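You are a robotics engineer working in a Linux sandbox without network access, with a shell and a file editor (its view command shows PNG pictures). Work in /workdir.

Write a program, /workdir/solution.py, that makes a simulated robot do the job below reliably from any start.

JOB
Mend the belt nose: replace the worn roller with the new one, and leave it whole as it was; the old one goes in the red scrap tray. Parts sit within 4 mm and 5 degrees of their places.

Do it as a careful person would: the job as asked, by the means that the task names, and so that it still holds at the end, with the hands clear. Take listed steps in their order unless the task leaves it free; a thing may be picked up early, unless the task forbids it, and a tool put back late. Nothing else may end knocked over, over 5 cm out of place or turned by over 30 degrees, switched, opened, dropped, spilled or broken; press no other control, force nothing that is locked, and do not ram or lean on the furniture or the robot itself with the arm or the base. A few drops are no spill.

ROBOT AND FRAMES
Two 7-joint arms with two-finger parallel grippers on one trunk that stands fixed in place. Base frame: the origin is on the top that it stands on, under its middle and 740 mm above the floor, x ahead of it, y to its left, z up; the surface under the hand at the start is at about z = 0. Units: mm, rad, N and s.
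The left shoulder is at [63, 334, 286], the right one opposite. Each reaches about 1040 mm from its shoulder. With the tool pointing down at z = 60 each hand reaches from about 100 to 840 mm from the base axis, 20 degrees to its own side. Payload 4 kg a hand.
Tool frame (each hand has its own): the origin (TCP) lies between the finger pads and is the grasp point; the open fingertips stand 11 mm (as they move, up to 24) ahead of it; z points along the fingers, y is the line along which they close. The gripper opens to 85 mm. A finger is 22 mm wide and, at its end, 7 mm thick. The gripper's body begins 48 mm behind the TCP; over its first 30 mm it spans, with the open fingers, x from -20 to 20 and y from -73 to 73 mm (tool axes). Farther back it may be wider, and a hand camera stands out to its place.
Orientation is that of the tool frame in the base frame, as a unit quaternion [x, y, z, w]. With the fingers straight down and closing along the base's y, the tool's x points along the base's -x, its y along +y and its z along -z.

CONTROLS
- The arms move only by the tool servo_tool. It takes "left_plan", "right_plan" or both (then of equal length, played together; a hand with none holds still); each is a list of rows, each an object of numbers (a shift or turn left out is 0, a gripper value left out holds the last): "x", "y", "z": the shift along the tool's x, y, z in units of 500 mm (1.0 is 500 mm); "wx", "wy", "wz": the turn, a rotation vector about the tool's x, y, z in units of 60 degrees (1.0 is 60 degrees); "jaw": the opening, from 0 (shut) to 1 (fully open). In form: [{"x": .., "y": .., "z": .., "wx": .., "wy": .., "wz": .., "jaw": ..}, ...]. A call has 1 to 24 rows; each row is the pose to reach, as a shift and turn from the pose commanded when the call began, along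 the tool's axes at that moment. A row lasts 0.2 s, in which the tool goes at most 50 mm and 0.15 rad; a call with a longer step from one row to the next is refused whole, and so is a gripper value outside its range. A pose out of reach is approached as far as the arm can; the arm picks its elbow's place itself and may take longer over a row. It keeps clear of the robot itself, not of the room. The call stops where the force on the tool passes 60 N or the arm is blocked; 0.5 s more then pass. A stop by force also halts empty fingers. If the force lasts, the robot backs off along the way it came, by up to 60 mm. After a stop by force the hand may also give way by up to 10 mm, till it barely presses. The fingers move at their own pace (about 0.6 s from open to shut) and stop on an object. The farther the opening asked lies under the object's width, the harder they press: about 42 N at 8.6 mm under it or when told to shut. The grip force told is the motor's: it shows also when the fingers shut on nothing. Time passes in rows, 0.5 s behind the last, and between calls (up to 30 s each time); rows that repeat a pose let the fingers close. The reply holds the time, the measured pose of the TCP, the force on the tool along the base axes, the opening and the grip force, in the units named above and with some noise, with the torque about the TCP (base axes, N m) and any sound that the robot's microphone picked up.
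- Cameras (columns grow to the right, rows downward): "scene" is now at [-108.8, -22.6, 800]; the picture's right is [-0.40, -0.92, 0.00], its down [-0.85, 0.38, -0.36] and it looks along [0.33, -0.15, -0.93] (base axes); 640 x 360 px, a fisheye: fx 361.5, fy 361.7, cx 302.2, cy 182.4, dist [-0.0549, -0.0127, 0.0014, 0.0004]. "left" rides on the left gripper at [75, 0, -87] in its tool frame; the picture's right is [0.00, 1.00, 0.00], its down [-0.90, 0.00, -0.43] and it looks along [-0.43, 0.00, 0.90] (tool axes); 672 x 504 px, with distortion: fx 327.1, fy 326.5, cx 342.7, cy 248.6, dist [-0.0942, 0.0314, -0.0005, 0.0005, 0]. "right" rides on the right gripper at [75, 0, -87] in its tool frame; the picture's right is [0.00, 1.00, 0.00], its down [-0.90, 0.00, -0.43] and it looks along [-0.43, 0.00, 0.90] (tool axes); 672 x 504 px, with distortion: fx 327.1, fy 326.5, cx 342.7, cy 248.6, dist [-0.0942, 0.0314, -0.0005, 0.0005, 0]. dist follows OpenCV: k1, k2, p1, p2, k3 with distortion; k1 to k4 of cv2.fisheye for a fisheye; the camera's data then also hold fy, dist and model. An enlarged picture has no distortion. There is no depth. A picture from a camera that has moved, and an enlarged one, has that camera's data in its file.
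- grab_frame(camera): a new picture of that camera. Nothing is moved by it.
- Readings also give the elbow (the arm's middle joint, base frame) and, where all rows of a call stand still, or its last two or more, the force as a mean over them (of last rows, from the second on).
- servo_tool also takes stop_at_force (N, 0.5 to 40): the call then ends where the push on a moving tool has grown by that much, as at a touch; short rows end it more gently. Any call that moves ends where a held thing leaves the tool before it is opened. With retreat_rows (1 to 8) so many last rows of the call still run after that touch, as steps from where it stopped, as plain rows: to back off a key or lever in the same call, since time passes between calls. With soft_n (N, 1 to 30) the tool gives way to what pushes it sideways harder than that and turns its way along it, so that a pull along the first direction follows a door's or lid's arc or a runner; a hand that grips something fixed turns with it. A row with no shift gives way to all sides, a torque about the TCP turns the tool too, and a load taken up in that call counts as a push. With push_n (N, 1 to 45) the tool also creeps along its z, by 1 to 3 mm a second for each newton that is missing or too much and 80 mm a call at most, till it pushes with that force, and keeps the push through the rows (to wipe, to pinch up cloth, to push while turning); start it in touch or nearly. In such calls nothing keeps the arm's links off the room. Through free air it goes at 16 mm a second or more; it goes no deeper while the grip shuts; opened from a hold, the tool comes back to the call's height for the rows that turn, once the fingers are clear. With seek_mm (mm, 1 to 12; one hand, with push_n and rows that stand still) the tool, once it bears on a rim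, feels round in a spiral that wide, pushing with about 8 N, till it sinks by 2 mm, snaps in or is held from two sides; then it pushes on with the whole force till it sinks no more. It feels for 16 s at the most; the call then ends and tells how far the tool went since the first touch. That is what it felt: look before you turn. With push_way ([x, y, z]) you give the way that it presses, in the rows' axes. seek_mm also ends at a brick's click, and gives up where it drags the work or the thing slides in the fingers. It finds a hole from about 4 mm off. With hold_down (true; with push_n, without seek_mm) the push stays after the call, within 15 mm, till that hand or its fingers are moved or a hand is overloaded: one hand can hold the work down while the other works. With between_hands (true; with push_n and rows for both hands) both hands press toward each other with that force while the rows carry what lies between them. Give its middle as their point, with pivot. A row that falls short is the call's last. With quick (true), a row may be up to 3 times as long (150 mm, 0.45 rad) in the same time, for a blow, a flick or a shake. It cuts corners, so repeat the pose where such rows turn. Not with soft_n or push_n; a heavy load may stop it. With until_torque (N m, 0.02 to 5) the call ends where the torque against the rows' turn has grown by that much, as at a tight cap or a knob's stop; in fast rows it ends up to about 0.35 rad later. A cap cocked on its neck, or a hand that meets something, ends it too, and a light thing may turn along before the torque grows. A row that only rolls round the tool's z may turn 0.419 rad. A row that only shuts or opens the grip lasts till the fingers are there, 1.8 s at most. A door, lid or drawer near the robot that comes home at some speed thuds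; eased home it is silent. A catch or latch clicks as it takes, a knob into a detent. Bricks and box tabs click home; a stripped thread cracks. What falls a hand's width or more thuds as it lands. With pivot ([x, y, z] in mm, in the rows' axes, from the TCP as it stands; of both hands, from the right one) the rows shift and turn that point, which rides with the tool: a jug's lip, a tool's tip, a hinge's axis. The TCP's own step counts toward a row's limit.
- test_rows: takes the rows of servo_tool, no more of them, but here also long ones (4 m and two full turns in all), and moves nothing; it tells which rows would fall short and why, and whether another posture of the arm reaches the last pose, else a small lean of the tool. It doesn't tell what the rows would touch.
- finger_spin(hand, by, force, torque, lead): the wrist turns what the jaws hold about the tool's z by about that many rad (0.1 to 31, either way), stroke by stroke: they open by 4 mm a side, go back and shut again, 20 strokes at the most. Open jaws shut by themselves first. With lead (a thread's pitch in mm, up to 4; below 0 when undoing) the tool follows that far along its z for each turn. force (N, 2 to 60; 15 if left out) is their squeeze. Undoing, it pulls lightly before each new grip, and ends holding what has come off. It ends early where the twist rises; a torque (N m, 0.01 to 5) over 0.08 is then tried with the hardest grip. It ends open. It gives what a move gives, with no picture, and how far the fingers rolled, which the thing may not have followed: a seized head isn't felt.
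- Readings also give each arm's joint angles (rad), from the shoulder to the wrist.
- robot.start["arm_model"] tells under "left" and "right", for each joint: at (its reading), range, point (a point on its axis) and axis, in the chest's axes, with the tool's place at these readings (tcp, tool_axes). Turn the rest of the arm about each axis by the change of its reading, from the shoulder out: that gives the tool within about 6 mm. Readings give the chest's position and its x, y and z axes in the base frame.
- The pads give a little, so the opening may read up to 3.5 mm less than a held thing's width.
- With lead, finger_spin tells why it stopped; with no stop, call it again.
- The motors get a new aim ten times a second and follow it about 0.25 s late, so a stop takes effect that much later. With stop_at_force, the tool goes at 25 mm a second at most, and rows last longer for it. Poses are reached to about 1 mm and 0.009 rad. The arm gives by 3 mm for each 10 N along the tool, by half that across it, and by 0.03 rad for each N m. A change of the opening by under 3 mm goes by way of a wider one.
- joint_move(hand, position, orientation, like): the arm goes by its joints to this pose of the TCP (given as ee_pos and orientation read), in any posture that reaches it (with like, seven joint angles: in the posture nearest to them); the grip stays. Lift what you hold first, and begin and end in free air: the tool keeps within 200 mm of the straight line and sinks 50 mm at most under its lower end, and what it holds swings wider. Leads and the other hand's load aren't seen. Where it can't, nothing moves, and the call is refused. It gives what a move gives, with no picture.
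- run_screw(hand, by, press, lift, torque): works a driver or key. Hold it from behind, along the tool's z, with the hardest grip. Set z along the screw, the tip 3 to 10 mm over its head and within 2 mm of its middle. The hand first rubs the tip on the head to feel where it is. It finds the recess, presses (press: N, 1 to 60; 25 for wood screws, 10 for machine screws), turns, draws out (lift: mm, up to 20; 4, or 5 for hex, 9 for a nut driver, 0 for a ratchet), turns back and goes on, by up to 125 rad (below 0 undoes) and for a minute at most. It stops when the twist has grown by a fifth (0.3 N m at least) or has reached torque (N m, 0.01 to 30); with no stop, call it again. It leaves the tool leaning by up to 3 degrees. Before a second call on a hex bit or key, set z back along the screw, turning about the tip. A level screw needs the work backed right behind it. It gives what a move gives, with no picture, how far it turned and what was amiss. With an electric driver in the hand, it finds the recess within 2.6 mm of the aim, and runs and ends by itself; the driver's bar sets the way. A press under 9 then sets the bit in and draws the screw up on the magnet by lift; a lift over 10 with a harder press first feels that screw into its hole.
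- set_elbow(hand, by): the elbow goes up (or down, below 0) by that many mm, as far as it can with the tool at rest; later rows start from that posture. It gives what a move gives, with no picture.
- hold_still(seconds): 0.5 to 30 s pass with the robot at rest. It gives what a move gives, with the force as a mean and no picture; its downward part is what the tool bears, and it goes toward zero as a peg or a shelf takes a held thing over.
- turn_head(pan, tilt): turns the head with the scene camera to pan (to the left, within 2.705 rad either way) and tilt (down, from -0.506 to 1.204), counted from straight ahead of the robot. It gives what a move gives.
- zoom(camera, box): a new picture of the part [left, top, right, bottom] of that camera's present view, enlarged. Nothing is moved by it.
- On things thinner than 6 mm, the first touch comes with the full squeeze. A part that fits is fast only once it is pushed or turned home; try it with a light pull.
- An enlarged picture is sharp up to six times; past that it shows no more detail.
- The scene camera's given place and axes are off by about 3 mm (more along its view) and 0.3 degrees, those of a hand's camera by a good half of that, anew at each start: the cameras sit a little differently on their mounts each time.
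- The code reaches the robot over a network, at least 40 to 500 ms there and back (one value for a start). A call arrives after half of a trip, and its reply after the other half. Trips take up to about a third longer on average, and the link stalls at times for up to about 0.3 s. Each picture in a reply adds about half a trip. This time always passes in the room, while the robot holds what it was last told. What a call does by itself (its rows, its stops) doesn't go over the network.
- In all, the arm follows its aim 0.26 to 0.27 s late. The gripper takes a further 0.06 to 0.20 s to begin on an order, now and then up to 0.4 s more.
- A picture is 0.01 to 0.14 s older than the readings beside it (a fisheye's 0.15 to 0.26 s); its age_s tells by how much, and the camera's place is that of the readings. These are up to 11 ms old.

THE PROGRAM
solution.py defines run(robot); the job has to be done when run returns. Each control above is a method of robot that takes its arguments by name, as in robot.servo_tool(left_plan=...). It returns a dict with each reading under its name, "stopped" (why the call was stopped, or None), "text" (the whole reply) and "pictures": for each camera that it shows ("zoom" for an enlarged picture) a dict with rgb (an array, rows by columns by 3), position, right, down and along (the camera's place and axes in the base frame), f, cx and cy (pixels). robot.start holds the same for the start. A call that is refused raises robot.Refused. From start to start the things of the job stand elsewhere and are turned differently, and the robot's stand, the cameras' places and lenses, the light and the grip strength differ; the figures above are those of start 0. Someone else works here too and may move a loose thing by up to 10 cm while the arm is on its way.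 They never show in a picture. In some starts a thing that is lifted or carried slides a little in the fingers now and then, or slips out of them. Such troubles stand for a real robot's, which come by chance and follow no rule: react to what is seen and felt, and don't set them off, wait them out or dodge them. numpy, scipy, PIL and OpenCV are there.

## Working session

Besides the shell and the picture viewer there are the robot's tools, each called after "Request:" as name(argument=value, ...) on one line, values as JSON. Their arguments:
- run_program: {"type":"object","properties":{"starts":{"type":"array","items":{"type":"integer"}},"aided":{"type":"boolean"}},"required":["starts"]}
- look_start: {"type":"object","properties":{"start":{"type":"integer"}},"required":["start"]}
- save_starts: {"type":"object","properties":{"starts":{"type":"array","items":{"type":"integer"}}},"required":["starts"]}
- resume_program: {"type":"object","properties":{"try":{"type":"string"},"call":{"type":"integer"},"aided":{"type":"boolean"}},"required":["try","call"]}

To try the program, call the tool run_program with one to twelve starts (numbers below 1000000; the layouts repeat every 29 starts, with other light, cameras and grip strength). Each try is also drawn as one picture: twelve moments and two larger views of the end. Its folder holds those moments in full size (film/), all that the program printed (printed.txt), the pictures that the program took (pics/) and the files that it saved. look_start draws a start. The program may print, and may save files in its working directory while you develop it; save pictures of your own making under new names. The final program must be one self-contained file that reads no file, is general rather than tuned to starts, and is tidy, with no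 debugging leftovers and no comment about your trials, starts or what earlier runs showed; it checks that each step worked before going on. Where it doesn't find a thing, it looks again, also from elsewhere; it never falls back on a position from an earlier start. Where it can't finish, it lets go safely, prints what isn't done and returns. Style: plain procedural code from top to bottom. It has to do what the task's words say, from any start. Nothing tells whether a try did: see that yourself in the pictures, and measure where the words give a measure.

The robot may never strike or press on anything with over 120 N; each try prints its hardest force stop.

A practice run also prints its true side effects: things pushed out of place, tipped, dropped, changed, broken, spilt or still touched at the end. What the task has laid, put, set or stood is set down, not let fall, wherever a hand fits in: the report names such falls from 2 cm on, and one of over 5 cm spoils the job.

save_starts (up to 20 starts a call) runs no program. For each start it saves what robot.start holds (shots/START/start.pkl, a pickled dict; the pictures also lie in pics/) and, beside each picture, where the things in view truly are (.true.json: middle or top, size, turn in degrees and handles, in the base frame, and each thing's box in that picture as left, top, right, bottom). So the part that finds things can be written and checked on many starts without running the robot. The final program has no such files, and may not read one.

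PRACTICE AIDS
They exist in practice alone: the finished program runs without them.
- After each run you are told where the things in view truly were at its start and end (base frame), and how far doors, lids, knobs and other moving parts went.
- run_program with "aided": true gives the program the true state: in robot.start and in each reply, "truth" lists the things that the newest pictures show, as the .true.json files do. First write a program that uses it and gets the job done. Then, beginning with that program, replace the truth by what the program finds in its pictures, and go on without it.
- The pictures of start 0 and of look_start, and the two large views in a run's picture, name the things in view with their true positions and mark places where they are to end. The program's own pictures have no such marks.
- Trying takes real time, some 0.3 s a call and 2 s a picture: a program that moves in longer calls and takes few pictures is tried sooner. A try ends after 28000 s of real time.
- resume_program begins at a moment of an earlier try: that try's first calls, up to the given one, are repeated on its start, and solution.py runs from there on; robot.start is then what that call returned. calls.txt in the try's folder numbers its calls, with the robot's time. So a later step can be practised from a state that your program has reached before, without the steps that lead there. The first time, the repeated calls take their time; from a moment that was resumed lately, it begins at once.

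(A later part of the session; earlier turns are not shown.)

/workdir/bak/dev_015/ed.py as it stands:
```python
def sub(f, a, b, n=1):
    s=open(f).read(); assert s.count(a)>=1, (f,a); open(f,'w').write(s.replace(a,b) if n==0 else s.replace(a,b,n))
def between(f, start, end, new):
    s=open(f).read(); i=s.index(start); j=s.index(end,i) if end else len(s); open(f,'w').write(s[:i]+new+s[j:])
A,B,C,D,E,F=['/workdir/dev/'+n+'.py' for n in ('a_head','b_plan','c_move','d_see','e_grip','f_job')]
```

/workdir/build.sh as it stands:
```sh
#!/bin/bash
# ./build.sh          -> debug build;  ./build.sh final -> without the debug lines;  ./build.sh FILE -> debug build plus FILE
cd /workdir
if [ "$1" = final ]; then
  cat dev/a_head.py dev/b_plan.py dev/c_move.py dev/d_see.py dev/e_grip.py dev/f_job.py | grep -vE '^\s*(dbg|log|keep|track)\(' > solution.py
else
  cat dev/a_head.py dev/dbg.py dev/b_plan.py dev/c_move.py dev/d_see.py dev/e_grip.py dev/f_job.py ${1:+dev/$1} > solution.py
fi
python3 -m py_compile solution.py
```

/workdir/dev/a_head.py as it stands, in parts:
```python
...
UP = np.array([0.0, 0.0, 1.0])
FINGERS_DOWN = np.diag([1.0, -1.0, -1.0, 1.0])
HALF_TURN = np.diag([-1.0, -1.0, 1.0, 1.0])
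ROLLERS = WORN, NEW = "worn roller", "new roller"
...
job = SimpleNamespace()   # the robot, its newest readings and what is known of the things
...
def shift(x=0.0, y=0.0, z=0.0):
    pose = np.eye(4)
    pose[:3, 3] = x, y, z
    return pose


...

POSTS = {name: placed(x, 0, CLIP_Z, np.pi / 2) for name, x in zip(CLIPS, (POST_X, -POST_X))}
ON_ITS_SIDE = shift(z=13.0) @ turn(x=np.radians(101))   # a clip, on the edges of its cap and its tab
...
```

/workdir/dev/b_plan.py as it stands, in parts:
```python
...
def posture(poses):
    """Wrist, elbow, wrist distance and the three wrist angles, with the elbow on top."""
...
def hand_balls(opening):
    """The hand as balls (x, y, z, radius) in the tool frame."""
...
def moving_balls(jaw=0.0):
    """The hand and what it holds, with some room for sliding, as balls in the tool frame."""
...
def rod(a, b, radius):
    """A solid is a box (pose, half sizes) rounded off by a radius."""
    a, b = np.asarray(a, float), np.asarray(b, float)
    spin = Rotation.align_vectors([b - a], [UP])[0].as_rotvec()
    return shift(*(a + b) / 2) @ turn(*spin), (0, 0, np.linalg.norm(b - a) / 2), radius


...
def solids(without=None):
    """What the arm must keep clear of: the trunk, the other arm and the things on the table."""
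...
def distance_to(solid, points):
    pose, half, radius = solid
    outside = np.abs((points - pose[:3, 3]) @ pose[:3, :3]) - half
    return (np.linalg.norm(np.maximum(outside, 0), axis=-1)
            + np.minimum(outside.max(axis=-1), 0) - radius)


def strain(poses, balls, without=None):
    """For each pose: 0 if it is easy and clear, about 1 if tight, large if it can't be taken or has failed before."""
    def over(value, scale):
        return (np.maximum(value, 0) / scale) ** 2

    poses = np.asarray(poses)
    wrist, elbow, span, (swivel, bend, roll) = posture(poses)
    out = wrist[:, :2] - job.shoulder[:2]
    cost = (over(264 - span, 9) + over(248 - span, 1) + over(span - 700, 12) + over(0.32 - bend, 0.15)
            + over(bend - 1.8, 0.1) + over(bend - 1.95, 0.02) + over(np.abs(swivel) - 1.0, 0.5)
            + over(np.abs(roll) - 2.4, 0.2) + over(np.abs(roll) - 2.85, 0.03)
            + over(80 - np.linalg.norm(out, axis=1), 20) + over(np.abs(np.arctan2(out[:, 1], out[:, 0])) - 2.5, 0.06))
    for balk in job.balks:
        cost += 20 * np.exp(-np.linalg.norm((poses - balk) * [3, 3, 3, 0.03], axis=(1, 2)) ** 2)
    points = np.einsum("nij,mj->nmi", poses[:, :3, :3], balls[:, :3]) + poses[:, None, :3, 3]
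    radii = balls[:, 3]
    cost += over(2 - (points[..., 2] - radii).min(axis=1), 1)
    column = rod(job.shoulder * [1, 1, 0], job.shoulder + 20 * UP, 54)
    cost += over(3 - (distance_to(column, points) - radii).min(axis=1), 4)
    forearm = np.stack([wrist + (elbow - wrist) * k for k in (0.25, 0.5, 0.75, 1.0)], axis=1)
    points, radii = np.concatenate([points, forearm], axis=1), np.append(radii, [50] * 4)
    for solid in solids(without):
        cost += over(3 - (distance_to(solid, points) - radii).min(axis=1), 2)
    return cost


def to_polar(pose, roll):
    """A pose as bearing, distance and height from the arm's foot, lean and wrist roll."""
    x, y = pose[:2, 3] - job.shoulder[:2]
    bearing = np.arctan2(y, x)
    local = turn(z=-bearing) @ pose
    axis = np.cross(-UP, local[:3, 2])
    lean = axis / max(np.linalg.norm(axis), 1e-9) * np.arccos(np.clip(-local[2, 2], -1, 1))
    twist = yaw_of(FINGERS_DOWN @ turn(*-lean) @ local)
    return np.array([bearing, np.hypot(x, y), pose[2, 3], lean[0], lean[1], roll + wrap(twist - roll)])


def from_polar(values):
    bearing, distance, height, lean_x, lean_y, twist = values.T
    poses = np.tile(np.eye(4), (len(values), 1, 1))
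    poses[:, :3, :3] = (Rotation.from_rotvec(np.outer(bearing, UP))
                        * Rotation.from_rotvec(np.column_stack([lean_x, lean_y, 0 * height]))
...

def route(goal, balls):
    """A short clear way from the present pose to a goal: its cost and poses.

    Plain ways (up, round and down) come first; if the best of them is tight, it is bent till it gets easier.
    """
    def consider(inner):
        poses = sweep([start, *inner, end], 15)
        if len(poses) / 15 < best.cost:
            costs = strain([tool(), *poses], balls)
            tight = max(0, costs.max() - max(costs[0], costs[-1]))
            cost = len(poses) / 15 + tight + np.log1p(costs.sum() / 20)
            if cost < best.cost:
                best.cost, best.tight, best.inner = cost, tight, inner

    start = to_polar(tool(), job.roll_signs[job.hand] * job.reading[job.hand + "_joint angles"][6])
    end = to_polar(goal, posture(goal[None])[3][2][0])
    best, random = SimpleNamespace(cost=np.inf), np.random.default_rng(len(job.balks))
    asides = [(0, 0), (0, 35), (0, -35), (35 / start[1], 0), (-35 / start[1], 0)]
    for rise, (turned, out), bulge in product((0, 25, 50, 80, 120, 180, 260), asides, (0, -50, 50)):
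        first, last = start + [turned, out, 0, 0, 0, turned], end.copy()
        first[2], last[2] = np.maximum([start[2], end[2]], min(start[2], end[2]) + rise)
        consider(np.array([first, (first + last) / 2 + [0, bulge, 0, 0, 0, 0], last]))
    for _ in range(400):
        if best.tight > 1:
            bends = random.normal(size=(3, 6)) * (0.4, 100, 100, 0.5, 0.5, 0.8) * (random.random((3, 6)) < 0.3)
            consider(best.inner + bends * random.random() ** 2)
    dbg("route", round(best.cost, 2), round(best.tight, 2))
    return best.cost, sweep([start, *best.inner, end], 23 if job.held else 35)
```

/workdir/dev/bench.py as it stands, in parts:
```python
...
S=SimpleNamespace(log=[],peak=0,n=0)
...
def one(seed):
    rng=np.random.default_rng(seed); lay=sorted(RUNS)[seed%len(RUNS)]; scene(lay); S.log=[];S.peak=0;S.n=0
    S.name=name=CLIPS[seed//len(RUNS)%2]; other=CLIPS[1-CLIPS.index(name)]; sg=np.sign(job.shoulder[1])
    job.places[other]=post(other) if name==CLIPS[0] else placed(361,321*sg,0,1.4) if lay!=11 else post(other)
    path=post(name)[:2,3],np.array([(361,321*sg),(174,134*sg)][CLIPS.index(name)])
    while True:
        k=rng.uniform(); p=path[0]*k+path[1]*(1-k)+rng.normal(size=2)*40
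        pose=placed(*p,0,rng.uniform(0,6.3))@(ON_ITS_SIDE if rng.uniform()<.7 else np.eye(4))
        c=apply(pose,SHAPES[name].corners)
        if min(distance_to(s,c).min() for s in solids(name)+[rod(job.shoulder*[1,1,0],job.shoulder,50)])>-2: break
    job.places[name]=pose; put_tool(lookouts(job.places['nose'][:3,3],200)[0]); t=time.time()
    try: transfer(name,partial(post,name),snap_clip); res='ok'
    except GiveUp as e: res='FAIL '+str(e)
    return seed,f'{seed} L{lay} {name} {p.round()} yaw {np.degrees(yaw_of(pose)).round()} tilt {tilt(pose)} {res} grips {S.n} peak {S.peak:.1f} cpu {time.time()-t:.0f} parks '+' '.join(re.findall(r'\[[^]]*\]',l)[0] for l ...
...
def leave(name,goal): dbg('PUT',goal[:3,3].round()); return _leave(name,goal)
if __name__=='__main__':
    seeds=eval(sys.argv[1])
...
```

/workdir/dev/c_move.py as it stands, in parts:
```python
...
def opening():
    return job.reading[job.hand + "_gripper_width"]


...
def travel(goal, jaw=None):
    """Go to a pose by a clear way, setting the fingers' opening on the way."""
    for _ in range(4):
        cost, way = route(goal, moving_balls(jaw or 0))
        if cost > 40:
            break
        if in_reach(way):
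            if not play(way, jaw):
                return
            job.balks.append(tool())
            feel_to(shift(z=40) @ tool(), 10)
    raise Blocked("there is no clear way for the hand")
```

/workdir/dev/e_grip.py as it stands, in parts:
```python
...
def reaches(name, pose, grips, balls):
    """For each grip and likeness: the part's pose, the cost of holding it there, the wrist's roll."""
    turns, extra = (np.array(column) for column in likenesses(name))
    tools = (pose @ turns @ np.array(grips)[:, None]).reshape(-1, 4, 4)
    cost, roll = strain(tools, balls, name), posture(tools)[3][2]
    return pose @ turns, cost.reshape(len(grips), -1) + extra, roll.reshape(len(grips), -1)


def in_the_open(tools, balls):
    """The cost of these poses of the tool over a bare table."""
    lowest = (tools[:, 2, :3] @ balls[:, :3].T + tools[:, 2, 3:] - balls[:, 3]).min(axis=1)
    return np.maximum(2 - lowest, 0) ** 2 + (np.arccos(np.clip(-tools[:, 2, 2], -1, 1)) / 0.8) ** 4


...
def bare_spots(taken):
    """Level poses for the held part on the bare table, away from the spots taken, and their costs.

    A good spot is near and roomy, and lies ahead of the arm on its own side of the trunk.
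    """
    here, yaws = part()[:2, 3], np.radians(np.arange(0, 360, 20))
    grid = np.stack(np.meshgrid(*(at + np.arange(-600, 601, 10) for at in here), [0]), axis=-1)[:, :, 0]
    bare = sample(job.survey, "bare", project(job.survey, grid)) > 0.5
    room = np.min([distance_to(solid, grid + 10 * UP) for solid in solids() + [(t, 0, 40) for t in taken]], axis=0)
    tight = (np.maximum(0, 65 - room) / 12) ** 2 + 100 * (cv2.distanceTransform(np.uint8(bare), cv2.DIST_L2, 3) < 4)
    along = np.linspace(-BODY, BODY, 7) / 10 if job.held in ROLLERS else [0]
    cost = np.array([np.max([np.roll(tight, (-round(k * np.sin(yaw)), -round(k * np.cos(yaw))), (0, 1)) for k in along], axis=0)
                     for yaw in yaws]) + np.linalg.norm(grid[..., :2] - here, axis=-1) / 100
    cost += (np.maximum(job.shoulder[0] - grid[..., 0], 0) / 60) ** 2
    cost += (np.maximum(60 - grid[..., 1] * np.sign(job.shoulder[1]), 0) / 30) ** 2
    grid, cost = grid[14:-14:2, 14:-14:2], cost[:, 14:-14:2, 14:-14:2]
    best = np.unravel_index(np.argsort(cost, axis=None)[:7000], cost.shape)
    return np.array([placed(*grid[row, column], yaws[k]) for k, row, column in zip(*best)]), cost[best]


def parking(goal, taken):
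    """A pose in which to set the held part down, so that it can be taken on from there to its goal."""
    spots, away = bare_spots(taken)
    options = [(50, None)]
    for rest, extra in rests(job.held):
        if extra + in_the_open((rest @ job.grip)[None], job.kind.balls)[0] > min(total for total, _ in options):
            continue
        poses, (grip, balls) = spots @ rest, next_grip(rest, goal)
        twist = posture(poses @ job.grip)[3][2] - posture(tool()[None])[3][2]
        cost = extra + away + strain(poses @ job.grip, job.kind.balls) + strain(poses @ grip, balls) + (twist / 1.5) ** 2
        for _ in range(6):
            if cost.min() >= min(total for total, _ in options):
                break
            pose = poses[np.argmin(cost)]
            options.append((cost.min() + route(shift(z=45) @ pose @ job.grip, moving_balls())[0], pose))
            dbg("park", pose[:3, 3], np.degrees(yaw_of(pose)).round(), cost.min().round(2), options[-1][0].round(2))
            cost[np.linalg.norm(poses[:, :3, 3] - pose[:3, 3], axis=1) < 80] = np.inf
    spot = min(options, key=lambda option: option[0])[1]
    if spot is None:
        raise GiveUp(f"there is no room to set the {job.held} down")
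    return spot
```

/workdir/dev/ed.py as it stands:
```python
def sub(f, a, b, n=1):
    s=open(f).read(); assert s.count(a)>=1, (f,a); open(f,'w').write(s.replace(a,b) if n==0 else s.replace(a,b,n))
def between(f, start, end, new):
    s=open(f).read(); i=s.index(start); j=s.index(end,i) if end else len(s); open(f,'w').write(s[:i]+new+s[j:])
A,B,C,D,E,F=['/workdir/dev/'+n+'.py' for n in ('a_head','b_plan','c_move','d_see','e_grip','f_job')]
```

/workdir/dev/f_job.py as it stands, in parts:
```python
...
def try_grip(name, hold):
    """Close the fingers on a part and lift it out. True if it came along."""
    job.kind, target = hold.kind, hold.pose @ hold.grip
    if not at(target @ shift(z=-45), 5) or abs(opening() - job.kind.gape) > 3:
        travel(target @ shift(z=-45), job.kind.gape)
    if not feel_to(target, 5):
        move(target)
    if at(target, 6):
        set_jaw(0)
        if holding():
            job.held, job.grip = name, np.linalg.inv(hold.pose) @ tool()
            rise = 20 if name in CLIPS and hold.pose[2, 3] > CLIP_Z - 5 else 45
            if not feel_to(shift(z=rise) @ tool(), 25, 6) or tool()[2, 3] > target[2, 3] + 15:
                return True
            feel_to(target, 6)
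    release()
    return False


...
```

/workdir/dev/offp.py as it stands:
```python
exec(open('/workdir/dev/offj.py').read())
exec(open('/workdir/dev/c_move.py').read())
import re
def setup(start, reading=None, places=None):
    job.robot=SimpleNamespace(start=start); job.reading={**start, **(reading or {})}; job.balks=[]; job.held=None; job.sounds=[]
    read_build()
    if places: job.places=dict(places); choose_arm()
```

```bash
cd /workdir; OMP_NUM_THREADS=1 python3 dev/bench.py '[7,12,2,20]' v
```

```text
7 L7 far clip [ 323. -382.] yaw 81.0 tilt 101.0 ok grips 2 peak 84.6 cpu 6 parks [ 663. -522. 0.] [ 282. -401. 54.]
     grip far clip DETOUR 49.0 61 at [ 0. 19.2 22. ] dir [-0. -8. -6.] lean 47.0 all [99. 99. 99. 99. 11. 10.7 99. 17.9] 10.72
     route 2.67 0
     grip far clip DETOUR 49.0 61 at [ 0. 19.2 22. ] dir [-0. -8. -6.] lean 47.0 all [99. 99. 99. 99. 11. 10.7 99. 17.9] 10.72
     route 3.95 0.24
     park [ 583.3 -501.8 0. ] -40.0 5.7 9.64
     route 3.67 0
     park [ 563.3 -581.8 0. ] -40.0 5.88 9.55
     route 3.4 0
     park [ 663.3 -521.8 0. ] -20.0 6.11 9.51
     route 3.97 0.03
     park [ 483.3 -661.8 0. ] -60.0 6.17 10.14
     route 3.67 0
     park [ 563.3 -661.8 0. ] -40.0 6.22 9.89
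     route 3.4 0
     park [ 643.3 -601.8 0. ] -20.0 6.28 9.68
     route 3.4 0
     PUT [ 663. -522. 0.]
     PEAK 84.6 2 3 {}
     grip far clip direct 14.0 36 at [ 1.3 0. 42.9] dir [ -1. 0. -10.] lean 4.0 all [ 6. 0.2 8. 2.2 6.1 7.1 7. 99. ] 0.21
     route 4.37 0
     grip far clip direct 14.0 36 at [ 1.3 0. 42.9] dir [ -1. 0. -10.] lean 4.0 all [ 6. 0.2 8. 2.2 6.1 7.1 7. 99. ] 0.21
     route 1.87 0
     PUT [ 282. -401. 54.]
12 L12 far clip [ 383. -312.] yaw 65.0 tilt 101.0 ok grips 2 peak 79.6 cpu 10 parks [ 543. -572. 0.] [ 281. -401. 54.]
     grip far clip DETOUR 32.0 42 at [ 0. 25.3 38. ] dir [-0. -9. -4.] lean 37.0 all [99. 99. 99. 99. 12.2 16. 99. 17.8] 12.17
     route 2.93 0
     grip far clip DETOUR 32.0 42 at [ 0. 25.3 38. ] dir [-0. -9. -4.] lean 37.0 all [99. 99. 99. 99. 12.2 16. 99. 17.8] 12.17
     route 3.59 0.1
     park [ 542.8 -571.5 0. ] -40.0 5.25 8.84
     route 3.47 0
     park [ 542.8 -651.5 0. ] -40.0 5.77 9.24
     route 3.16 0.03
     park [ 642.8 -611.5 0. ] -20.0 5.78 8.94
     route 10.86 0
     park [ 362.8 -251.5 0. ] 60.0 6.01 16.86
     route 4.06 0.14
     park [ 442.8 -611.5 0. ] -60.0 6.44 10.49
     route 8.89 0
     park [ 362.8 -331.5 0. ] 40.0 6.61 15.5
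     route 3.59 0.1
     PUT [ 543. -572. 0.]
     PEAK 79.6 2 3 {}
     grip far clip direct 14.0 36 at [ 1.3 0. 42.9] dir [ -1. 0. -10.] lean 4.0 all [ 6. 0.3 8. 2.3 6. 7. 7. 99. ] 0.27
     route 4.47 0
     grip far clip direct 14.0 36 at [ 1.3 0. 42.9] dir [ -1. 0. -10.] lean 4.0 all [ 6. 0.3 8. 2.3 6. 7. 7. 99. ] 0.27
     route 2.0 0
     PUT [ 281. -401. 54.]
2 L2 far clip [ 341. -336.] yaw -80.0 tilt 101.0 ok grips 3 peak 50.1 cpu 9 parks [ 621. -396. 13.] [ 621. -396. 0.] [ 281. -401. 54.]
     grip far clip DETOUR 49.0 61 at [ 0. 15.7 6.4] dir [ -0. -10. 1.] lean 5.0 all [99. 99. 99. 99. 99. 22.2 99. 23.2] 22.15
     route 1.92 0
     grip far clip DETOUR 49.0 61 at [ 0. 15.7 6.4] dir [ -0. -10. 1.] lean 5.0 all [99. 99. 99. 99. 99. 22.2 99. 23.2] 22.15
     PEAK 6.1 11 12 {'stop_at_force': 5}
     PEAK 6.1 0 1 {}
     PEAK 5.2 0 8 {'stop_at_force': 25}
     route 1.82 0
     park [ 621. -395.5 13. ] -20.0 12.62 14.44
     route 1.75 0
     park [ 581. -475.5 13. ] -20.0 12.75 14.5
     route 1.81 0
     park [ 601. -555.5 13. ] -40.0 13.0 14.82
     route 1.88 0
     park [ 661. -475.5 13. ] -40.0 13.01 14.89
     route 1.71 0
     park [ 521. -535.5 13. ] -20.0 13.16 14.87
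     route 2.09 0
     park [ 701. -395.5 13. ] -20.0 13.21 15.3
     route 1.82 0
     PUT [ 621. -396. 13.]
     grip far clip DETOUR 32.0 42 at [ 0. 19.5 42.3] dir [-0. -7. -7.] lean 57.0 all [99. 99. 99. 99. 9.3 9.9 99. 17.8] 9.33
     route 1.27 0
     grip far clip DETOUR 32.0 42 at [ 0. 19.5 42.3] dir [-0. -7. -7.] lean 57.0 all [99. 99. 99. 99. 9.3 9.9 99. 17.8] 9.33
     route 2.41 0
     park [ 621. -395.5 0. ] 0.0 1.21 3.62
     route 2.4 0
     park [ 701. -395.5 0. ] 0.0 1.73 4.14
     route 2.4 0
     park [ 661. -475.5 0. ] -20.0 1.92 4.33
     route 2.4 0
     park [ 581. -475.5 0. ] -20.0 2.19 4.6
     route 2.41 0
     park [ 681. -555.5 0. ] -20.0 2.58 4.98
     route 2.4 0
     park [ 601. -555.5 0. ] -20.0 2.75 5.16
     route 2.41 0
     PUT [ 621. -396. 0.]
     PEAK 50.1 2 3 {}
     grip far clip direct 14.0 36 at [ 1.3 0. 42.9] dir [ -1. 0. -10.] lean 4.0 all [ 6. 0.2 8. 2.2 6.1 7.1 7. 99. ] 0.17
     route 3.9 0
     grip far clip direct 14.0 36 at [ 1.3 0. 42.9] dir [ -1. 0. -10.] lean 4.0 all [ 6. 0.2 8. 2.2 6.1 7.1 7. 99. ] 0.17
     route 1.6 0
     PUT [ 281. -401. 54.]
20 L5 near clip [ 200. -101.] yaw -171.0 tilt 101.0 ok grips 3 peak 16.9 cpu 23 parks [ 320. -221. 13.] [ 600. -381. 0.] [ 93. -214. 54.]
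     grip near clip DETOUR 49.0 61 at [ 0. 15.7 6.4] dir [ -0. -10. 1.] lean 5.0 all [99. 99. 99. 99. 73.7 16. 99. 17.9] 16.01
     route 1.67 0.01
     grip near clip DETOUR 49.0 61 at [ 0. 15.7 6.4] dir [ -0. -10. 1.] lean 5.0 all [99. 99. 99. 99. 73.7 16. 99. 17.9] 16.01
     route 3.87 0
     park [ 539.5 -520.5 13. ] 140.0 14.74 18.6
     route 6.87 0
     park [ 619.5 -360.5 13. ] 0.0 15.54 22.41
     route 5.85 0.28
     park [ 599.5 -460.5 13. ] 0.0 15.69 21.54
     route 1.2 0
     park [ 319.5 -220.5 13. ] -120.0 16.24 17.44
     route 7.2 0
     park [ 619.5 -540.5 13. ] -20.0 16.78 23.98
     route 1.2 0
     PUT [ 320. -221. 13.]
     grip near clip DETOUR 32.0 42 at [ 0. 22.2 40.9] dir [-0. -8. -6.] lean 49.0 all [99. 99. 99. 99. 11.4 12.1 99. 19.8] 11.39
     route 1.54 0.0
     grip near clip DETOUR 32.0 42 at [ 0. 22.2 40.9] dir [-0. -8. -6.] lean 49.0 all [99. 99. 99. 99. 11.4 12.1 99. 19.8] 11.39
     route 8.65 0.36
     park [ 579.5 -500.5 0. ] -40.0 6.03 14.68
     route 10.32 0
     park [ 559.5 -580.5 0. ] -40.0 6.48 16.8
     route 4.24 0
     park [ 679.5 -400.5 0. ] 160.0 6.85 11.08
     route 7.78 0.02
     park [ 499.5 -640.5 0. ] -60.0 6.86 14.65
     route 3.68 0.03
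     park [ 599.5 -380.5 0. ] -160.0 6.93 10.61
     route 5.67 0
     park [ 759.5 -360.5 0. ] 160.0 7.13 12.8
     route 3.68 0.03
     PUT [ 600. -381. 0.]
     PEAK 16.9 2 3 {}
     grip near clip direct 14.0 36 at [ 7.8 0. 44.5] dir [-4. 0. -9.] lean 24.0 all [ 6. 1. 8. 3. 6. 7. 7. 99.] 0.99
     route 7.12 0
     grip near clip direct 14.0 36 at [ 7.8 0. 44.5] dir [-4. 0. -9.] lean 24.0 all [ 6. 1. 8. 3. 6. 7. 7. 99.] 0.99
     route 5.44 0.15
     PUT [ 93. -214. 54.]
```

```bash
cd /workdir; python3 - <<'E'
exec(open('dev/ed.py').read())
between(B,"def strain(","def to_polar(",'''def over(value, scale):
    return (np.maximum(value, 0) / scale) ** 2


def stretch(poses):
    """How near each pose comes to the limits of the arm's joints: 0 if it is easy, about 1 if tight."""
    wrist, _, span, (swivel, bend, roll) = posture(poses)
    x, y = (wrist - job.shoulder)[:, :2].T
    return (over(264 - span, 9) + over(248 - span, 1) + over(span - 700, 12)
            + over(0.32 - bend, 0.15) + over(bend - 1.8, 0.1) + over(bend - 1.95, 0.02)
            + over(np.abs(swivel) - 1.0, 0.5) + over(np.abs(roll) - 2.4, 0.2) + over(np.abs(roll) - 2.85, 0.03)
            + over(80 - np.hypot(x, y), 20) + over(np.abs(np.arctan2(y, x)) - 2.5, 0.06))


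def strain(poses, balls, without=None):
    """For each pose: 0 if it is easy and clear, about 1 if tight, large if it can't be taken or has failed."""
    poses = np.asarray(poses)
    wrist, elbow, _, _ = posture(poses)
    cost = stretch(poses)
    for balk in job.balks:
        cost += 20 * np.exp(-(((poses - balk) * [3, 3, 3, 0.03]) ** 2).sum(axis=(1, 2)))
    points = np.einsum("nij,mj->nmi", poses[:, :3, :3], balls[:, :3]) + poses[:, None, :3, 3]
    radii = balls[:, 3]
    cost += over(2 - (points[..., 2] - radii).min(axis=1), 1)
    column = rod(job.shoulder * [1, 1, 0], job.shoulder + 20 * UP, 54)
    cost += over(3 - (distance_to(column, points) - radii).min(axis=1), 4)
    forearm = np.stack([wrist + (elbow - wrist) * k for k in (0.25, 0.5, 0.75, 1.0)], axis=1)
    points, radii = np.concatenate([points, forearm], axis=1), np.append(radii, [50] * 4)
    for solid in solids(without):
        cost += over(3 - (distance_to(solid, points) - radii).min(axis=1), 2)
    return cost


def strain_at_grip(poses, balls, without=None):
    """The same for poses that the hand must also be able to draw back from."""
    return strain(poses, balls, without) + np.maximum(stretch(poses @ DRAWN_BACK) - stretch(poses), 0) / 2


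''')
sub(A,"HALF_TURN = np","HALF_TURN = np") 
sub(A,"POSTS = {","DRAWN_BACK = shift(z=-45)   # the hand just before it takes a part, and just after it has left one\nPOSTS = {")
sub(B,"def route(goal, balls):","def route(goal, balls, patience=400):")
sub(B,"for _ in range(400):","for _ in range(patience):")
sub(E,"strain(tools, balls, name), posture","strain_at_grip(tools, balls, name), posture")
sub(E,"cost = extra + away + strain(poses @ job.grip, job.kind.balls) + strain(poses @ grip, balls) + (twist / 1.5) ** 2",
 "cost = (extra + away + (twist / 1.5) ** 2\n                + strain_at_grip(poses @ job.grip, job.kind.balls) + strain_at_grip(poses @ grip, balls))")
sub(E,"moving_balls())[0], pose))","moving_balls(), 0)[0], pose))")
sub(E,"for _ in range(6):","for _ in range(4):")
sub(E,'''    cost += (np.maximum(job.shoulder[0] - grid[..., 0], 0) / 60) ** 2
    cost += (np.maximum(60 - grid[..., 1] * np.sign(job.shoulder[1]), 0) / 30) ** 2
''','''    cost += over(job.shoulder[0] - grid[..., 0], 60) + over(60 - grid[..., 1] * np.sign(job.shoulder[1]), 30)
''')
sub(E,"(np.maximum(0, 65 - room) / 12) ** 2","over(65 - room, 12)")
sub(E,"np.maximum(2 - lowest, 0) ** 2","over(2 - lowest, 1)")
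sub(F,"shift(z=-45)","DRAWN_BACK",0)
sub('dev/bench.py',"rng.normal(size=2)*40","rng.normal(size=2)*65")
E
./build.sh; time OMP_NUM_THREADS=1 python3 dev/bench.py 'range(30,120)'
```

```text
30 L0 far clip [ 390. -403.] yaw -146.0 tilt 0.0 ok grips 1 peak 6.2 cpu 1 parks [ 281. -401. 54.]
31 L1 far clip [ 409. -306.] yaw -7.0 tilt 101.0 ok grips 2 peak 109.3 cpu 6 parks [ 689. -426. 0.] [ 281. -401. 54.]
32 L2 far clip [ 393. -368.] yaw -60.0 tilt 101.0 ok grips 3 peak 0.3 cpu 8 parks [ 573. -488. 13.] [ 573. -488. 0.] [ 281. -401. 54.]
33 L3 far clip [ 289. -318.] yaw 92.0 tilt 101.0 ok grips 2 peak 11.4 cpu 5 parks [ 609. -378. 0.] [ 281. -401. 54.]
34 L4 far clip [ 279. -154.] yaw -125.0 tilt 101.0 ok grips 2 peak 231.5 cpu 18 parks [ 739. -394. 0.] [ 281. -401. 54.]
35 L5 far clip [ 384. -273.] yaw -18.0 tilt 101.0 ok grips 2 peak 2.7 cpu 5 parks [ 564. -513. 0.] [ 280. -401. 54.]
36 L6 far clip [ 328. -353.] yaw 146.0 tilt 101.0 ok grips 3 peak 33.8 cpu 9 parks [ 528. -533. 13.] [ 548. -553. 0.] [ 281. -401. 54.]
37 L7 far clip [ 159. -457.] yaw 66.0 tilt 101.0 ok grips 2 peak 0.4 cpu 7 parks [ 519. -637. 0.] [ 282. -401. 54.]
38 L8 far clip [ 331. -343.] yaw 14.0 tilt 0.0 ok grips 1 peak 0.0 cpu 1 parks [ 281. -401. 54.]
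39 L9 far clip [ 340. -349.] yaw 111.0 tilt 101.0 ok grips 3 peak 2.9 cpu 8 parks [ 540. -549. 13.] [ 540. -549. 0.] [ 281. -401. 54.]
40 L10 far clip [ 343. -307.] yaw 121.0 tilt 101.0 ok grips 3 peak 0.5 cpu 8 parks [ 543. -527. 13.] [ 563. -567. 0.] [ 280. -401. 54.]
41 L11 far clip [335. 446.] yaw -84.0 tilt 0.0 ok grips 1 peak 0.0 cpu 1 parks [282. 401. 54.]
42 L12 far clip [ 382. -347.] yaw -63.0 tilt 101.0 ok grips 3 peak 0.2 cpu 7 parks [ 582. -487. 13.] [ 582. -487. 0.] [ 281. -401. 54.]
43 L13 far clip [ 353. -411.] yaw -57.0 tilt 101.0 ok grips 3 peak 0.2 cpu 6 parks [ 553. -531. 13.] [ 553. -531. 0.] [ 281. -401. 54.]
44 L14 far clip [ 358. -310.] yaw -10.0 tilt 101.0 ok grips 3 peak 0.2 cpu 7 parks [ 618. -410. 13.] [ 618. -410. 0.] [ 280. -401. 54.]
45 L0 near clip [ 146. -152.] yaw 147.0 tilt 101.0 ok grips 3 peak 0.3 cpu 8 parks [ 526. -532. 13.] [ 626. -552. 0.] [ 94. -214. 54.]
46 L1 near clip [ 225. -122.] yaw 173.0 tilt 101.0 ok grips 3 peak 1.8 cpu 11 parks [ 545. -522. 13.] [ 625. -542. 0.] [ 95. -214. 54.]
47 L2 near clip [ 244. -238.] yaw -34.0 tilt 101.0 ok grips 3 peak 13.3 cpu 8 parks [ 444. -618. 13.] [ 484. -658. 0.] [ 94. -214. 54.]
48 L3 near clip [ 188. -211.] yaw 136.0 tilt 101.0 ok grips 3 peak 0.3 cpu 12 parks [ 528. -531. 13.] [ 548. -551. 0.] [ 94. -214. 54.]
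49 L4 near clip [ 235. -147.] yaw -135.0 tilt 101.0 ok grips 3 peak 0.6 cpu 11 parks [ 535. -527. 13.] [ 555. -547. 0.] [ 94. -213. 54.]
50 L5 near clip [ 156. -135.] yaw 145.0 tilt 101.0 ok grips 3 peak 0.2 cpu 8 parks [ 576. -475. 13.] [ 576. -475. 0.] [ 93. -214. 54.]
51 L6 near clip [ 192. -194.] yaw -20.0 tilt 101.0 ok grips 3 peak 0.3 cpu 10 parks [ 552. -514. 13.] [ 552. -514. 0.] [ 94. -214. 54.]
52 L7 near clip [ 167. -120.] yaw 28.0 tilt 0.0 ok grips 1 peak 2.7 cpu 1 parks [ 94. -214. 54.]
53 L8 near clip [ 207. -104.] yaw 0.0 tilt 0.0 ok grips 2 peak 0.2 cpu 4 parks [ 227. -144. 0.] [ 95. -214. 54.]
54 L9 near clip [143. -71.] yaw -152.0 tilt 101.0 ok grips 3 peak 5.3 cpu 14 parks [ 343. -231. 13.] [ 283. -251. 0.] [ 94. -213. 54.]
55 L10 near clip [ 253. -170.] yaw 123.0 tilt 101.0 ok grips 3 peak 39.1 cpu 15 parks [ 573. -490. 13.] [ 573. -490. 0.] [ 94. -213. 54.]
56 L11 near clip [-60. 112.] yaw 103.0 tilt 0.0 ok grips 2 peak 0.6 cpu 6 parks [240. 52. 0.] [ 95. 214. 54.]
57 L12 near clip [149. -88.] yaw 123.0 tilt 101.0 ok grips 3 peak 0.4 cpu 10 parks [ 569. -488. 13.] [ 569. -508. 0.] [ 94. -214. 54.]
58 L13 near clip [ 211. -138.] yaw -170.0 tilt 0.0 ok grips 2 peak 0.1 cpu 4 parks [ 211. -118. 0.] [ 94. -213. 54.]
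59 L14 near clip [175. -96.] yaw -177.0 tilt 0.0 ok grips 2 peak 1.4 cpu 4 parks [ 175. -116. 0.] [ 94. -213. 54.]
60 L0 far clip [ 312. -294.] yaw -2.0 tilt 0.0 ok grips 1 peak 0.0 cpu 1 parks [ 281. -401. 54.]
61 L1 far clip [ 333. -298.] yaw -168.0 tilt 101.0 ok grips 3 peak 0.5 cpu 7 parks [ 613. -418. 13.] [ 633. -398. 0.] [ 281. -401. 54.]
62 L2 far clip [ 332. -323.] yaw -157.0 tilt 101.0 ok grips 3 peak 1.7 cpu 6 parks [ 592. -463. 13.] [ 632. -423. 0.] [ 281. -401. 54.]
63 L3 far clip [ 439. -322.] yaw 149.0 tilt 0.0 ok grips 1 peak 0.1 cpu 1 parks [ 281. -401. 54.]
64 L4 far clip [ 273. -490.] yaw 115.0 tilt 0.0 ok grips 1 peak 0.4 cpu 1 parks [ 281. -401. 54.]
65 L5 far clip [ 370. -244.] yaw -145.0 tilt 101.0 ok grips 3 peak 3.9 cpu 8 parks [ 530. -524. 13.] [ 550. -564. 0.] [ 280. -401. 54.]
66 L6 far clip [ 324. -351.] yaw 169.0 tilt 101.0 ok grips 3 peak 0.6 cpu 8 parks [ 544. -531. 13.] [ 564. -551. 0.] [ 281. -401. 54.]
67 L7 far clip [ 329. -361.] yaw 107.0 tilt 101.0 ok grips 2 peak 62.5 cpu 7 parks [ 629. -521. 0.] [ 282. -401. 54.]
68 L8 far clip [ 378. -314.] yaw -134.0 tilt 0.0 ok grips 1 peak 0.1 cpu 1 parks [ 281. -401. 54.]
69 L9 far clip [ 337. -194.] yaw -95.0 tilt 101.0 ok grips 3 peak 44.2 cpu 7 parks [ 537. -534. 13.] [ 557. -554. 0.] [ 281. -401. 54.]
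70 L10 far clip [ 354. -359.] yaw -77.0 tilt 101.0 ok grips 3 peak 0.1 cpu 8 parks [ 614. -439. 13.] [ 614. -439. 0.] [ 280. -401. 54.]
71 L11 far clip [343. 434.] yaw -40.0 tilt 101.0 ok grips 3 peak 97.3 cpu 6 parks [503. 634. 13.] [503. 634. 0.] [282. 401. 54.]
72 L12 far clip [ 401. -274.] yaw 105.0 tilt 0.0 ok grips 1 peak 0.0 cpu 1 parks [ 281. -401. 54.]
73 L13 far clip [ 372. -385.] yaw -4.0 tilt 101.0 ok grips 3 peak 0.5 cpu 6 parks [ 572. -505. 13.] [ 572. -505. 0.] [ 281. -401. 54.]
74 L14 far clip [ 220. -487.] yaw 93.0 tilt 101.0 ok grips 2 peak 0.0 cpu 7 parks [ 540. -607. 0.] [ 280. -401. 54.]
75 L0 near clip [ 183. -125.] yaw -113.0 tilt 0.0 ok grips 2 peak 0.0 cpu 4 parks [ 283. -245. 0.] [ 94. -214. 54.]
76 L1 near clip [187. -89.] yaw 80.0 tilt 101.0 ok grips 3 peak 0.6 cpu 11 parks [ 507. -549. 13.] [ 507. -549. 0.] [ 95. -214. 54.]
77 L2 near clip [ 227. -189.] yaw 130.0 tilt 0.0 ok grips 1 peak 29.9 cpu 2 parks [ 94. -214. 54.]
78 L3 near clip [ 181. -175.] yaw 174.0 tilt 101.0 ok grips 3 peak 59.0 cpu 14 parks [ 581. -275. 13.] [ 601. -275. 0.] [ 94. -214. 54.]
79 L4 near clip [140. -91.] yaw -44.0 tilt 0.0 ok grips 1 peak 0.1 cpu 1 parks [ 94. -213. 54.]
80 L5 near clip [ 165. -145.] yaw -91.0 tilt 101.0 ok grips 3 peak 51.5 cpu 10 parks [ 545. -525. 13.] [ 625. -545. 0.] [ 93. -214. 54.]
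81 L6 near clip [ 190. -186.] yaw -3.0 tilt 101.0 ok grips 3 peak 0.4 cpu 11 parks [ 550. -506. 13.] [ 550. -506. 0.] [ 94. -214. 54.]
82 L7 near clip [ 161. -141.] yaw -6.0 tilt 101.0 ok grips 3 peak 0.3 cpu 13 parks [ 561. -501. 13.] [ 561. -501. 0.] [ 94. -214. 54.]
83 L8 near clip [ 122. -162.] yaw 111.0 tilt 101.0 ok grips 3 peak 0.5 cpu 11 parks [ 582. -482. 13.] [ 582. -482. 0.] [ 95. -214. 54.]
84 L9 near clip [ 230. -247.] yaw -73.0 tilt 0.0 ok grips 1 peak 0.0 cpu 1 parks [ 94. -213. 54.]
85 L10 near clip [  17. -211.] yaw -131.0 tilt 0.0 ok grips 1 peak 0.3 cpu 1 parks [ 94. -213. 54.]
86 L11 near clip [  8. 127.] yaw 47.0 tilt 0.0 ok grips 2 peak 4.3 cpu 8 parks [-52. 127. 0.] [ 95. 214. 54.]
87 L12 near clip [ 120. -149.] yaw 174.0 tilt 101.0 ok grips 2 peak 131.3 cpu 19 parks [ 280. -229. 0.] [ 94. -214. 54.]
88 L13 near clip [ 226. -177.] yaw 74.0 tilt 101.0 ok grips 2 peak 0.2 cpu 7 parks [ 526. -557. 0.] [ 94. -213. 54.]
89 L14 near clip [ 110. -110.] yaw 7.0 tilt 101.0 ok grips 3 peak 0.6 cpu 8 parks [ 510. -550. 13.] [ 510. -550. 0.] [ 94. -213. 54.]
90 L0 far clip [ 465. -253.] yaw 150.0 tilt 101.0 ok grips 3 peak 0.5 cpu 9 parks [ 505. -553. 13.] [ 565. -573. 0.] [ 281. -401. 54.]
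91 L1 far clip [ 394. -331.] yaw 172.0 tilt 101.0 ok grips 3 peak 0.3 cpu 8 parks [ 614. -431. 13.] [ 674. -391. 0.] [ 281. -401. 54.]
92 L2 far clip [ 441. -291.] yaw 153.0 tilt 101.0 FAIL the hand can't get at the far clip grips 0 peak 0.0 cpu 0 parks 
93 L3 far clip [ 281. -271.] yaw -84.0 tilt 101.0 ok grips 3 peak 131.9 cpu 7 parks [ 621. -371. 13.] [ 621. -371. 0.] [ 281. -401. 54.]
94 L4 far clip [ 375. -383.] yaw 17.0 tilt 101.0 ok grips 3 peak 0.1 cpu 6 parks [ 595. -363. 13.] [ 615. -383. 0.] [ 281. -401. 54.]
95 L5 far clip [ 301. -227.] yaw 137.0 tilt 101.0 ok grips 3 peak 24.4 cpu 8 parks [ 541. -527. 13.] [ 561. -567. 0.] [ 280. -401. 54.]
96 L6 far clip [ 302. -303.] yaw -9.0 tilt 101.0 ok grips 3 peak 0.5 cpu 7 parks [ 542. -523. 13.] [ 542. -523. 0.] [ 281. -401. 54.]
97 L7 far clip [ 391. -243.] yaw 16.0 tilt 101.0 ok grips 2 peak 251.8 cpu 7 parks [ 591. -543. 0.] [ 282. -401. 54.]
98 L8 far clip [ 313. -311.] yaw 105.0 tilt 101.0 ok grips 3 peak 77.7 cpu 10 parks [ 573. -331. 13.] [ 633. -371. 0.] [ 281. -401. 54.]
99 L9 far clip [ 367. -337.] yaw 141.0 tilt 101.0 ok grips 3 peak 91.9 cpu 8 parks [ 547. -537. 13.] [ 567. -557. 0.] [ 281. -401. 54.]
100 L10 far clip [ 359. -323.] yaw -112.0 tilt 101.0 ok grips 3 peak 0.3 cpu 6 parks [ 659. -483. 13.] [ 719. -563. 0.] [ 280. -401. 54.]
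101 L11 far clip [154. 436.] yaw -147.0 tilt 101.0 ok grips 2 peak 0.1 cpu 5 parks [494. 656. 0.] [282. 401. 54.]
102 L12 far clip [ 321. -281.] yaw -1.0 tilt 101.0 ok grips 2 peak 1.2 cpu 4 parks [ 561. -541. 0.] [ 281. -401. 54.]
103 L13 far clip [ 350. -349.] yaw -27.0 tilt 101.0 ok grips 3 peak 0.2 cpu 7 parks [ 590. -469. 13.] [ 590. -469. 0.] [ 281. -401. 54.]
104 L14 far clip [ 330. -428.] yaw 45.0 tilt 101.0 ok grips 3 peak 0.5 cpu 8 parks [ 570. -488. 13.] [ 570. -488. 0.] [ 280. -401. 54.]
105 L0 near clip [161. -98.] yaw -139.0 tilt 101.0 ok grips 3 peak 6.9 cpu 13 parks [ 521. -538. 13.] [ 541. -558. 0.] [ 94. -214. 54.]
106 L1 near clip [  66. -166.] yaw 19.0 tilt 0.0 ok grips 2 peak 2.2 cpu 5 parks [ 306. -286. 0.] [ 95. -214. 54.]
107 L2 near clip [ 143. -143.] yaw 87.0 tilt 0.0 ok grips 2 peak 1.0 cpu 11 parks [ 483. -583. 0.] [ 94. -214. 54.]
108 L3 near clip [ 192. -215.] yaw 44.0 tilt 0.0 ok grips 2 peak 0.0 cpu 8 parks [ 432. -295. 0.] [ 94. -214. 54.]
109 L4 near clip [ 203. -177.] yaw 120.0 tilt 101.0 ok grips 3 peak 0.2 cpu 12 parks [ 543. -517. 13.] [ 643. -537. 0.] [ 94. -213. 54.]
110 L5 near clip [ 108. -128.] yaw -179.0 tilt 101.0 ok grips 3 peak 0.3 cpu 9 parks [ 528. -528. 13.] [ 548. -548. 0.] [ 93. -214. 54.]
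111 L6 near clip [194. -93.] yaw 89.0 tilt 101.0 ok grips 3 peak 6.1 cpu 11 parks [ 534. -533. 13.] [ 534. -533. 0.] [ 94. -214. 54.]
112 L7 near clip [ 226. -181.] yaw 6.0 tilt 101.0 ok grips 3 peak 0.4 cpu 11 parks [ 546. -521. 13.] [ 546. -521. 0.] [ 94. -214. 54.]
113 L8 near clip [ 203. -144.] yaw -140.0 tilt 101.0 ok grips 3 peak 0.1 cpu 10 parks [ 543. -524. 13.] [ 623. -544. 0.] [ 95. -214. 54.]
114 L9 near clip [169. -91.] yaw 60.0 tilt 101.0 ok grips 2 peak 0.6 cpu 10 parks [ 549. -511. 0.] [ 94. -213. 54.]
115 L10 near clip [ -10. -237.] yaw -64.0 tilt 101.0 ok grips 3 peak 0.1 cpu 11 parks [ 210. -637. 13.] [ 350. -777. 0.] [ 94. -213. 54.]
116 L11 near clip [111.  16.] yaw 169.0 tilt 101.0 FAIL the near clip can't be put in its place grips 8 peak 0.0 cpu 58 parks [231. 36. 13.] [231. 36. 13.] [231. 36. 13.] [231. 36. 13.] [231. 36. 13.] [231. 36. 13.] [231. 36. 13.] [231. 36. 13.]
117 L12 near clip [ 190. -135.] yaw 65.0 tilt 101.0 ok grips 2 peak 0.3 cpu 8 parks [ 550. -535. 0.] [ 94. -214. 54.]
118 L13 near clip [ 138. -117.] yaw 158.0 tilt 0.0 ok grips 1 peak 6.8 cpu 1 parks [ 94. -213. 54.]
119 L14 near clip [ 223. -149.] yaw -158.0 tilt 0.0 ok grips 2 peak 0.1 cpu 4 parks [ 303. -209. 0.] [ 94. -213. 54.]
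real	6m13.096s
user	11m32.760s
sys	0m13.701s
```

```bash
cd /workdir; OMP_NUM_THREADS=1 python3 dev/bench.py '[31,34,71,77,87,93,97,99,92,80]' v | grep -v 'park \[\|route' | awk '!s[$0]++' | sed -e 's/ all \[[^]]*\]//' | grep -v 'direct 14.0 36 at . 1.3\|PUT'
```

```text
31 L1 far clip [ 409. -306.] yaw -7.0 tilt 101.0 ok grips 2 peak 109.3 cpu 6 parks [ 689. -426. 0.] [ 281. -401. 54.]
     grip far clip DETOUR 32.0 42 at [ 0. 24.4 39.1] dir [-0. -9. -5.] lean 41.0 11.24
     PEAK 109.3 2 3 {}
34 L4 far clip [ 279. -154.] yaw -125.0 tilt 101.0 ok grips 2 peak 231.5 cpu 20 parks [ 739. -394. 0.] [ 281. -401. 54.]
     grip far clip DETOUR 32.0 42 at [ 0. 22.2 40.9] dir [-0. -8. -6.] lean 49.0 9.83
     PEAK 231.5 13 14 {}
     PEAK 224.0 0 12 {'stop_at_force': 5}
     grip far clip direct 14.0 36 at [ 0. 0. 42.2] dir [ 0. 0. -10.] lean 0.0 0.48
71 L11 far clip [343. 434.] yaw -40.0 tilt 101.0 ok grips 3 peak 97.3 cpu 10 parks [503. 634. 13.] [503. 634. 0.] [282. 401. 54.]
     grip far clip DETOUR 49.0 61 at [ 0. 15. 3.1] dir [ -0. -10. 3.] lean 7.0 16.0
     grip far clip DETOUR 32.0 42 at [ 0. 19.5 42.3] dir [-0. -7. -7.] lean 57.0 9.13
     PEAK 97.3 9 10 {}
     PEAK 84.4 0 12 {'stop_at_force': 5}
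     grip far clip direct 14.0 36 at [ 0. 0. 42.2] dir [ 0. 0. -10.] lean 0.0 0.67
77 L2 near clip [ 227. -189.] yaw 130.0 tilt 0.0 ok grips 1 peak 29.9 cpu 2 parks [ 94. -214. 54.]
     grip near clip direct 14.0 36 at [ 7.8 0. 44.5] dir [-4. 0. -9.] lean 24.0 33.33
     PEAK 29.9 11 12 {'stop_at_force': 5}
     PEAK 29.9 0 1 {}
     PEAK 20.3 0 8 {'stop_at_force': 25}
87 L12 near clip [ 120. -149.] yaw 174.0 tilt 101.0 ok grips 2 peak 131.3 cpu 20 parks [ 280. -229. 0.] [ 94. -214. 54.]
     grip near clip DETOUR 49.0 61 at [ 0. 19.2 22. ] dir [-0. -8. -6.] lean 47.0 10.72
     PEAK 131.3 13 14 {}
     PEAK 114.1 0 12 {'stop_at_force': 5}
     PEAK 84.0 56 57 {}
     PEAK 41.9 0 3 {}
     PEAK 5.4 2 3 {}
     grip near clip direct 14.0 36 at [ 7.8 0. 44.5] dir [-4. 0. -9.] lean 24.0 0.43
93 L3 far clip [ 281. -271.] yaw -84.0 tilt 101.0 ok grips 3 peak 131.9 cpu 10 parks [ 621. -371. 13.] [ 621. -371. 0.] [ 281. -401. 54.]
     grip far clip DETOUR 49.0 61 at [ 0. 15. 3.1] dir [ -0. -10. 3.] lean 7.0 16.19
     grip far clip DETOUR 32.0 42 at [ 0. 20.9 41.7] dir [-0. -7. -7.] lean 53.0 9.47
     PEAK 131.9 9 10 {}
     PEAK 105.7 0 12 {'stop_at_force': 5}
     grip far clip direct 14.0 36 at [ 0. 0. 42.2] dir [ 0. 0. -10.] lean 0.0 0.43
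97 L7 far clip [ 391. -243.] yaw 16.0 tilt 101.0 ok grips 2 peak 251.8 cpu 8 parks [ 591. -543. 0.] [ 282. -401. 54.]
     grip far clip DETOUR 32.0 42 at [ 0. 20.8 38. ] dir [-0. -9. -4.] lean 37.0 11.74
     PEAK 251.8 2 3 {}
     PEAK 6.1 0 20 {}
99 L9 far clip [ 367. -337.] yaw 141.0 tilt 101.0 ok grips 3 peak 91.9 cpu 9 parks [ 547. -537. 13.] [ 567. -557. 0.] [ 281. -401. 54.]
     grip far clip DETOUR 49.0 61 at [ 0. 15.8 8. ] dir [ -0. -10. -0.] lean 11.0 16.01
     grip far clip DETOUR 32.0 42 at [ 0. 20.9 41.7] dir [-0. -7. -7.] lean 53.0 9.54
     PEAK 91.9 27 28 {}
     PEAK 77.1 0 12 {'stop_at_force': 5}
     grip far clip direct 14.0 36 at [ 0. 0. 42.2] dir [ 0. 0. -10.] lean 0.0 0.44
92 L2 far clip [ 441. -291.] yaw 153.0 tilt 101.0 FAIL the hand can't get at the far clip grips 0 peak 0.0 cpu 0 parks 
     grip far clip DETOUR 34.0 46 at [-19.3 17.3 17. ] dir [ 7. -7. 0.] lean 49.0 128.12
80 L5 near clip [ 165. -145.] yaw -91.0 tilt 101.0 ok grips 3 peak 51.5 cpu 10 parks [ 545. -525. 13.] [ 625. -545. 0.] [ 93. -214. 54.]
     grip near clip DETOUR 49.0 61 at [ 0. 13.6 0.1] dir [-0. -9. 5.] lean 19.0 16.03
     grip near clip DETOUR 32.0 42 at [ 0. 20.9 41.7] dir [-0. -7. -7.] lean 53.0 9.58
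     PEAK 51.5 11 12 {}
     PEAK 40.3 0 12 {'stop_at_force': 5}
     grip near clip direct 14.0 36 at [ 7.8 0. 44.5] dir [-4. 0. -9.] lean 24.0 1.4
```

```bash
cd /workdir; cat > /tmp/b2.py <<'E'
import sys; a=sys.argv; sys.argv=['x']
exec(open('/workdir/dev/bench.py').read().replace("__name__=='__main__'","False"))
_play=play
def play(way,jaw=None,**o):
    r=_play(way,jaw,**o)
    c=strain(way,hand_balls(opening()),S.name); k=c.argmax()
    if c[k]>25:
        p=way[k][None]; w,e,span,ang=posture(p); print(c[k].round(),'stretch',stretch(p),'span',span,np.array(ang).ravel().round(2).tolist(),'w',w,'tcp',p[0,:3,3])
    return r
for s in (97,34,71,77): print(one(s)[1])
E
python3 /tmp/b2.py
```

```text
252.0 stretch [0.] span [662.7] [-0.9, 1.65, 2.38] w [[ 707.5 -223.9  193.4]] tcp [ 612.3 -485.3   57.8]
97 L7 far clip [ 391. -243.] yaw 16.0 tilt 101.0 ok grips 2 peak 251.8 cpu 7 parks [ 591. -543. 0.] [ 282. -401. 54.]
231.0 stretch [0.] span [357.8] [-0.77, 0.96, -0.14] w [[ 23.4  24.9 259.5]] tcp [ 214.7 -109.1   56.5]
224.0 stretch [0.] span [356.2] [-0.78, 0.95, -0.13] w [[ 25.7  23.2 257.1]] tcp [ 217.1 -110.7   54. ]
34 L4 far clip [ 279. -154.] yaw -125.0 tilt 101.0 ok grips 2 peak 231.5 cpu 18 parks [ 739. -394. 0.] [ 281. -401. 54.]
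97.0 stretch [0.] span [667.6] [0.75, 1.67, -2.42] w [[722.9 371.9 217.2]] tcp [556.1 570.8  48.6]
84.0 stretch [0.] span [666.] [0.75, 1.66, -2.42] w [[720.9 374.3 215.1]] tcp [554.1 573.2  46.6]
71 L11 far clip [343. 434.] yaw -40.0 tilt 101.0 ok grips 3 peak 97.3 cpu 9 parks [503. 634. 13.] [503. 634. 0.] [282. 401. 54.]
30.0 stretch [0.4] span [258.6] [0.87, 0.47, 0.17] w [[ 312.5 -291.6  327.3]] tcp [ 231.8 -195.    44.5]
30.0 stretch [0.4] span [258.6] [0.87, 0.47, 0.17] w [[ 312.5 -291.6  327.3]] tcp [ 231.8 -195.    44.5]
77 L2 near clip [ 227. -189.] yaw 130.0 tilt 0.0 ok grips 1 peak 29.9 cpu 2 parks [ 94. -214. 54.]
```

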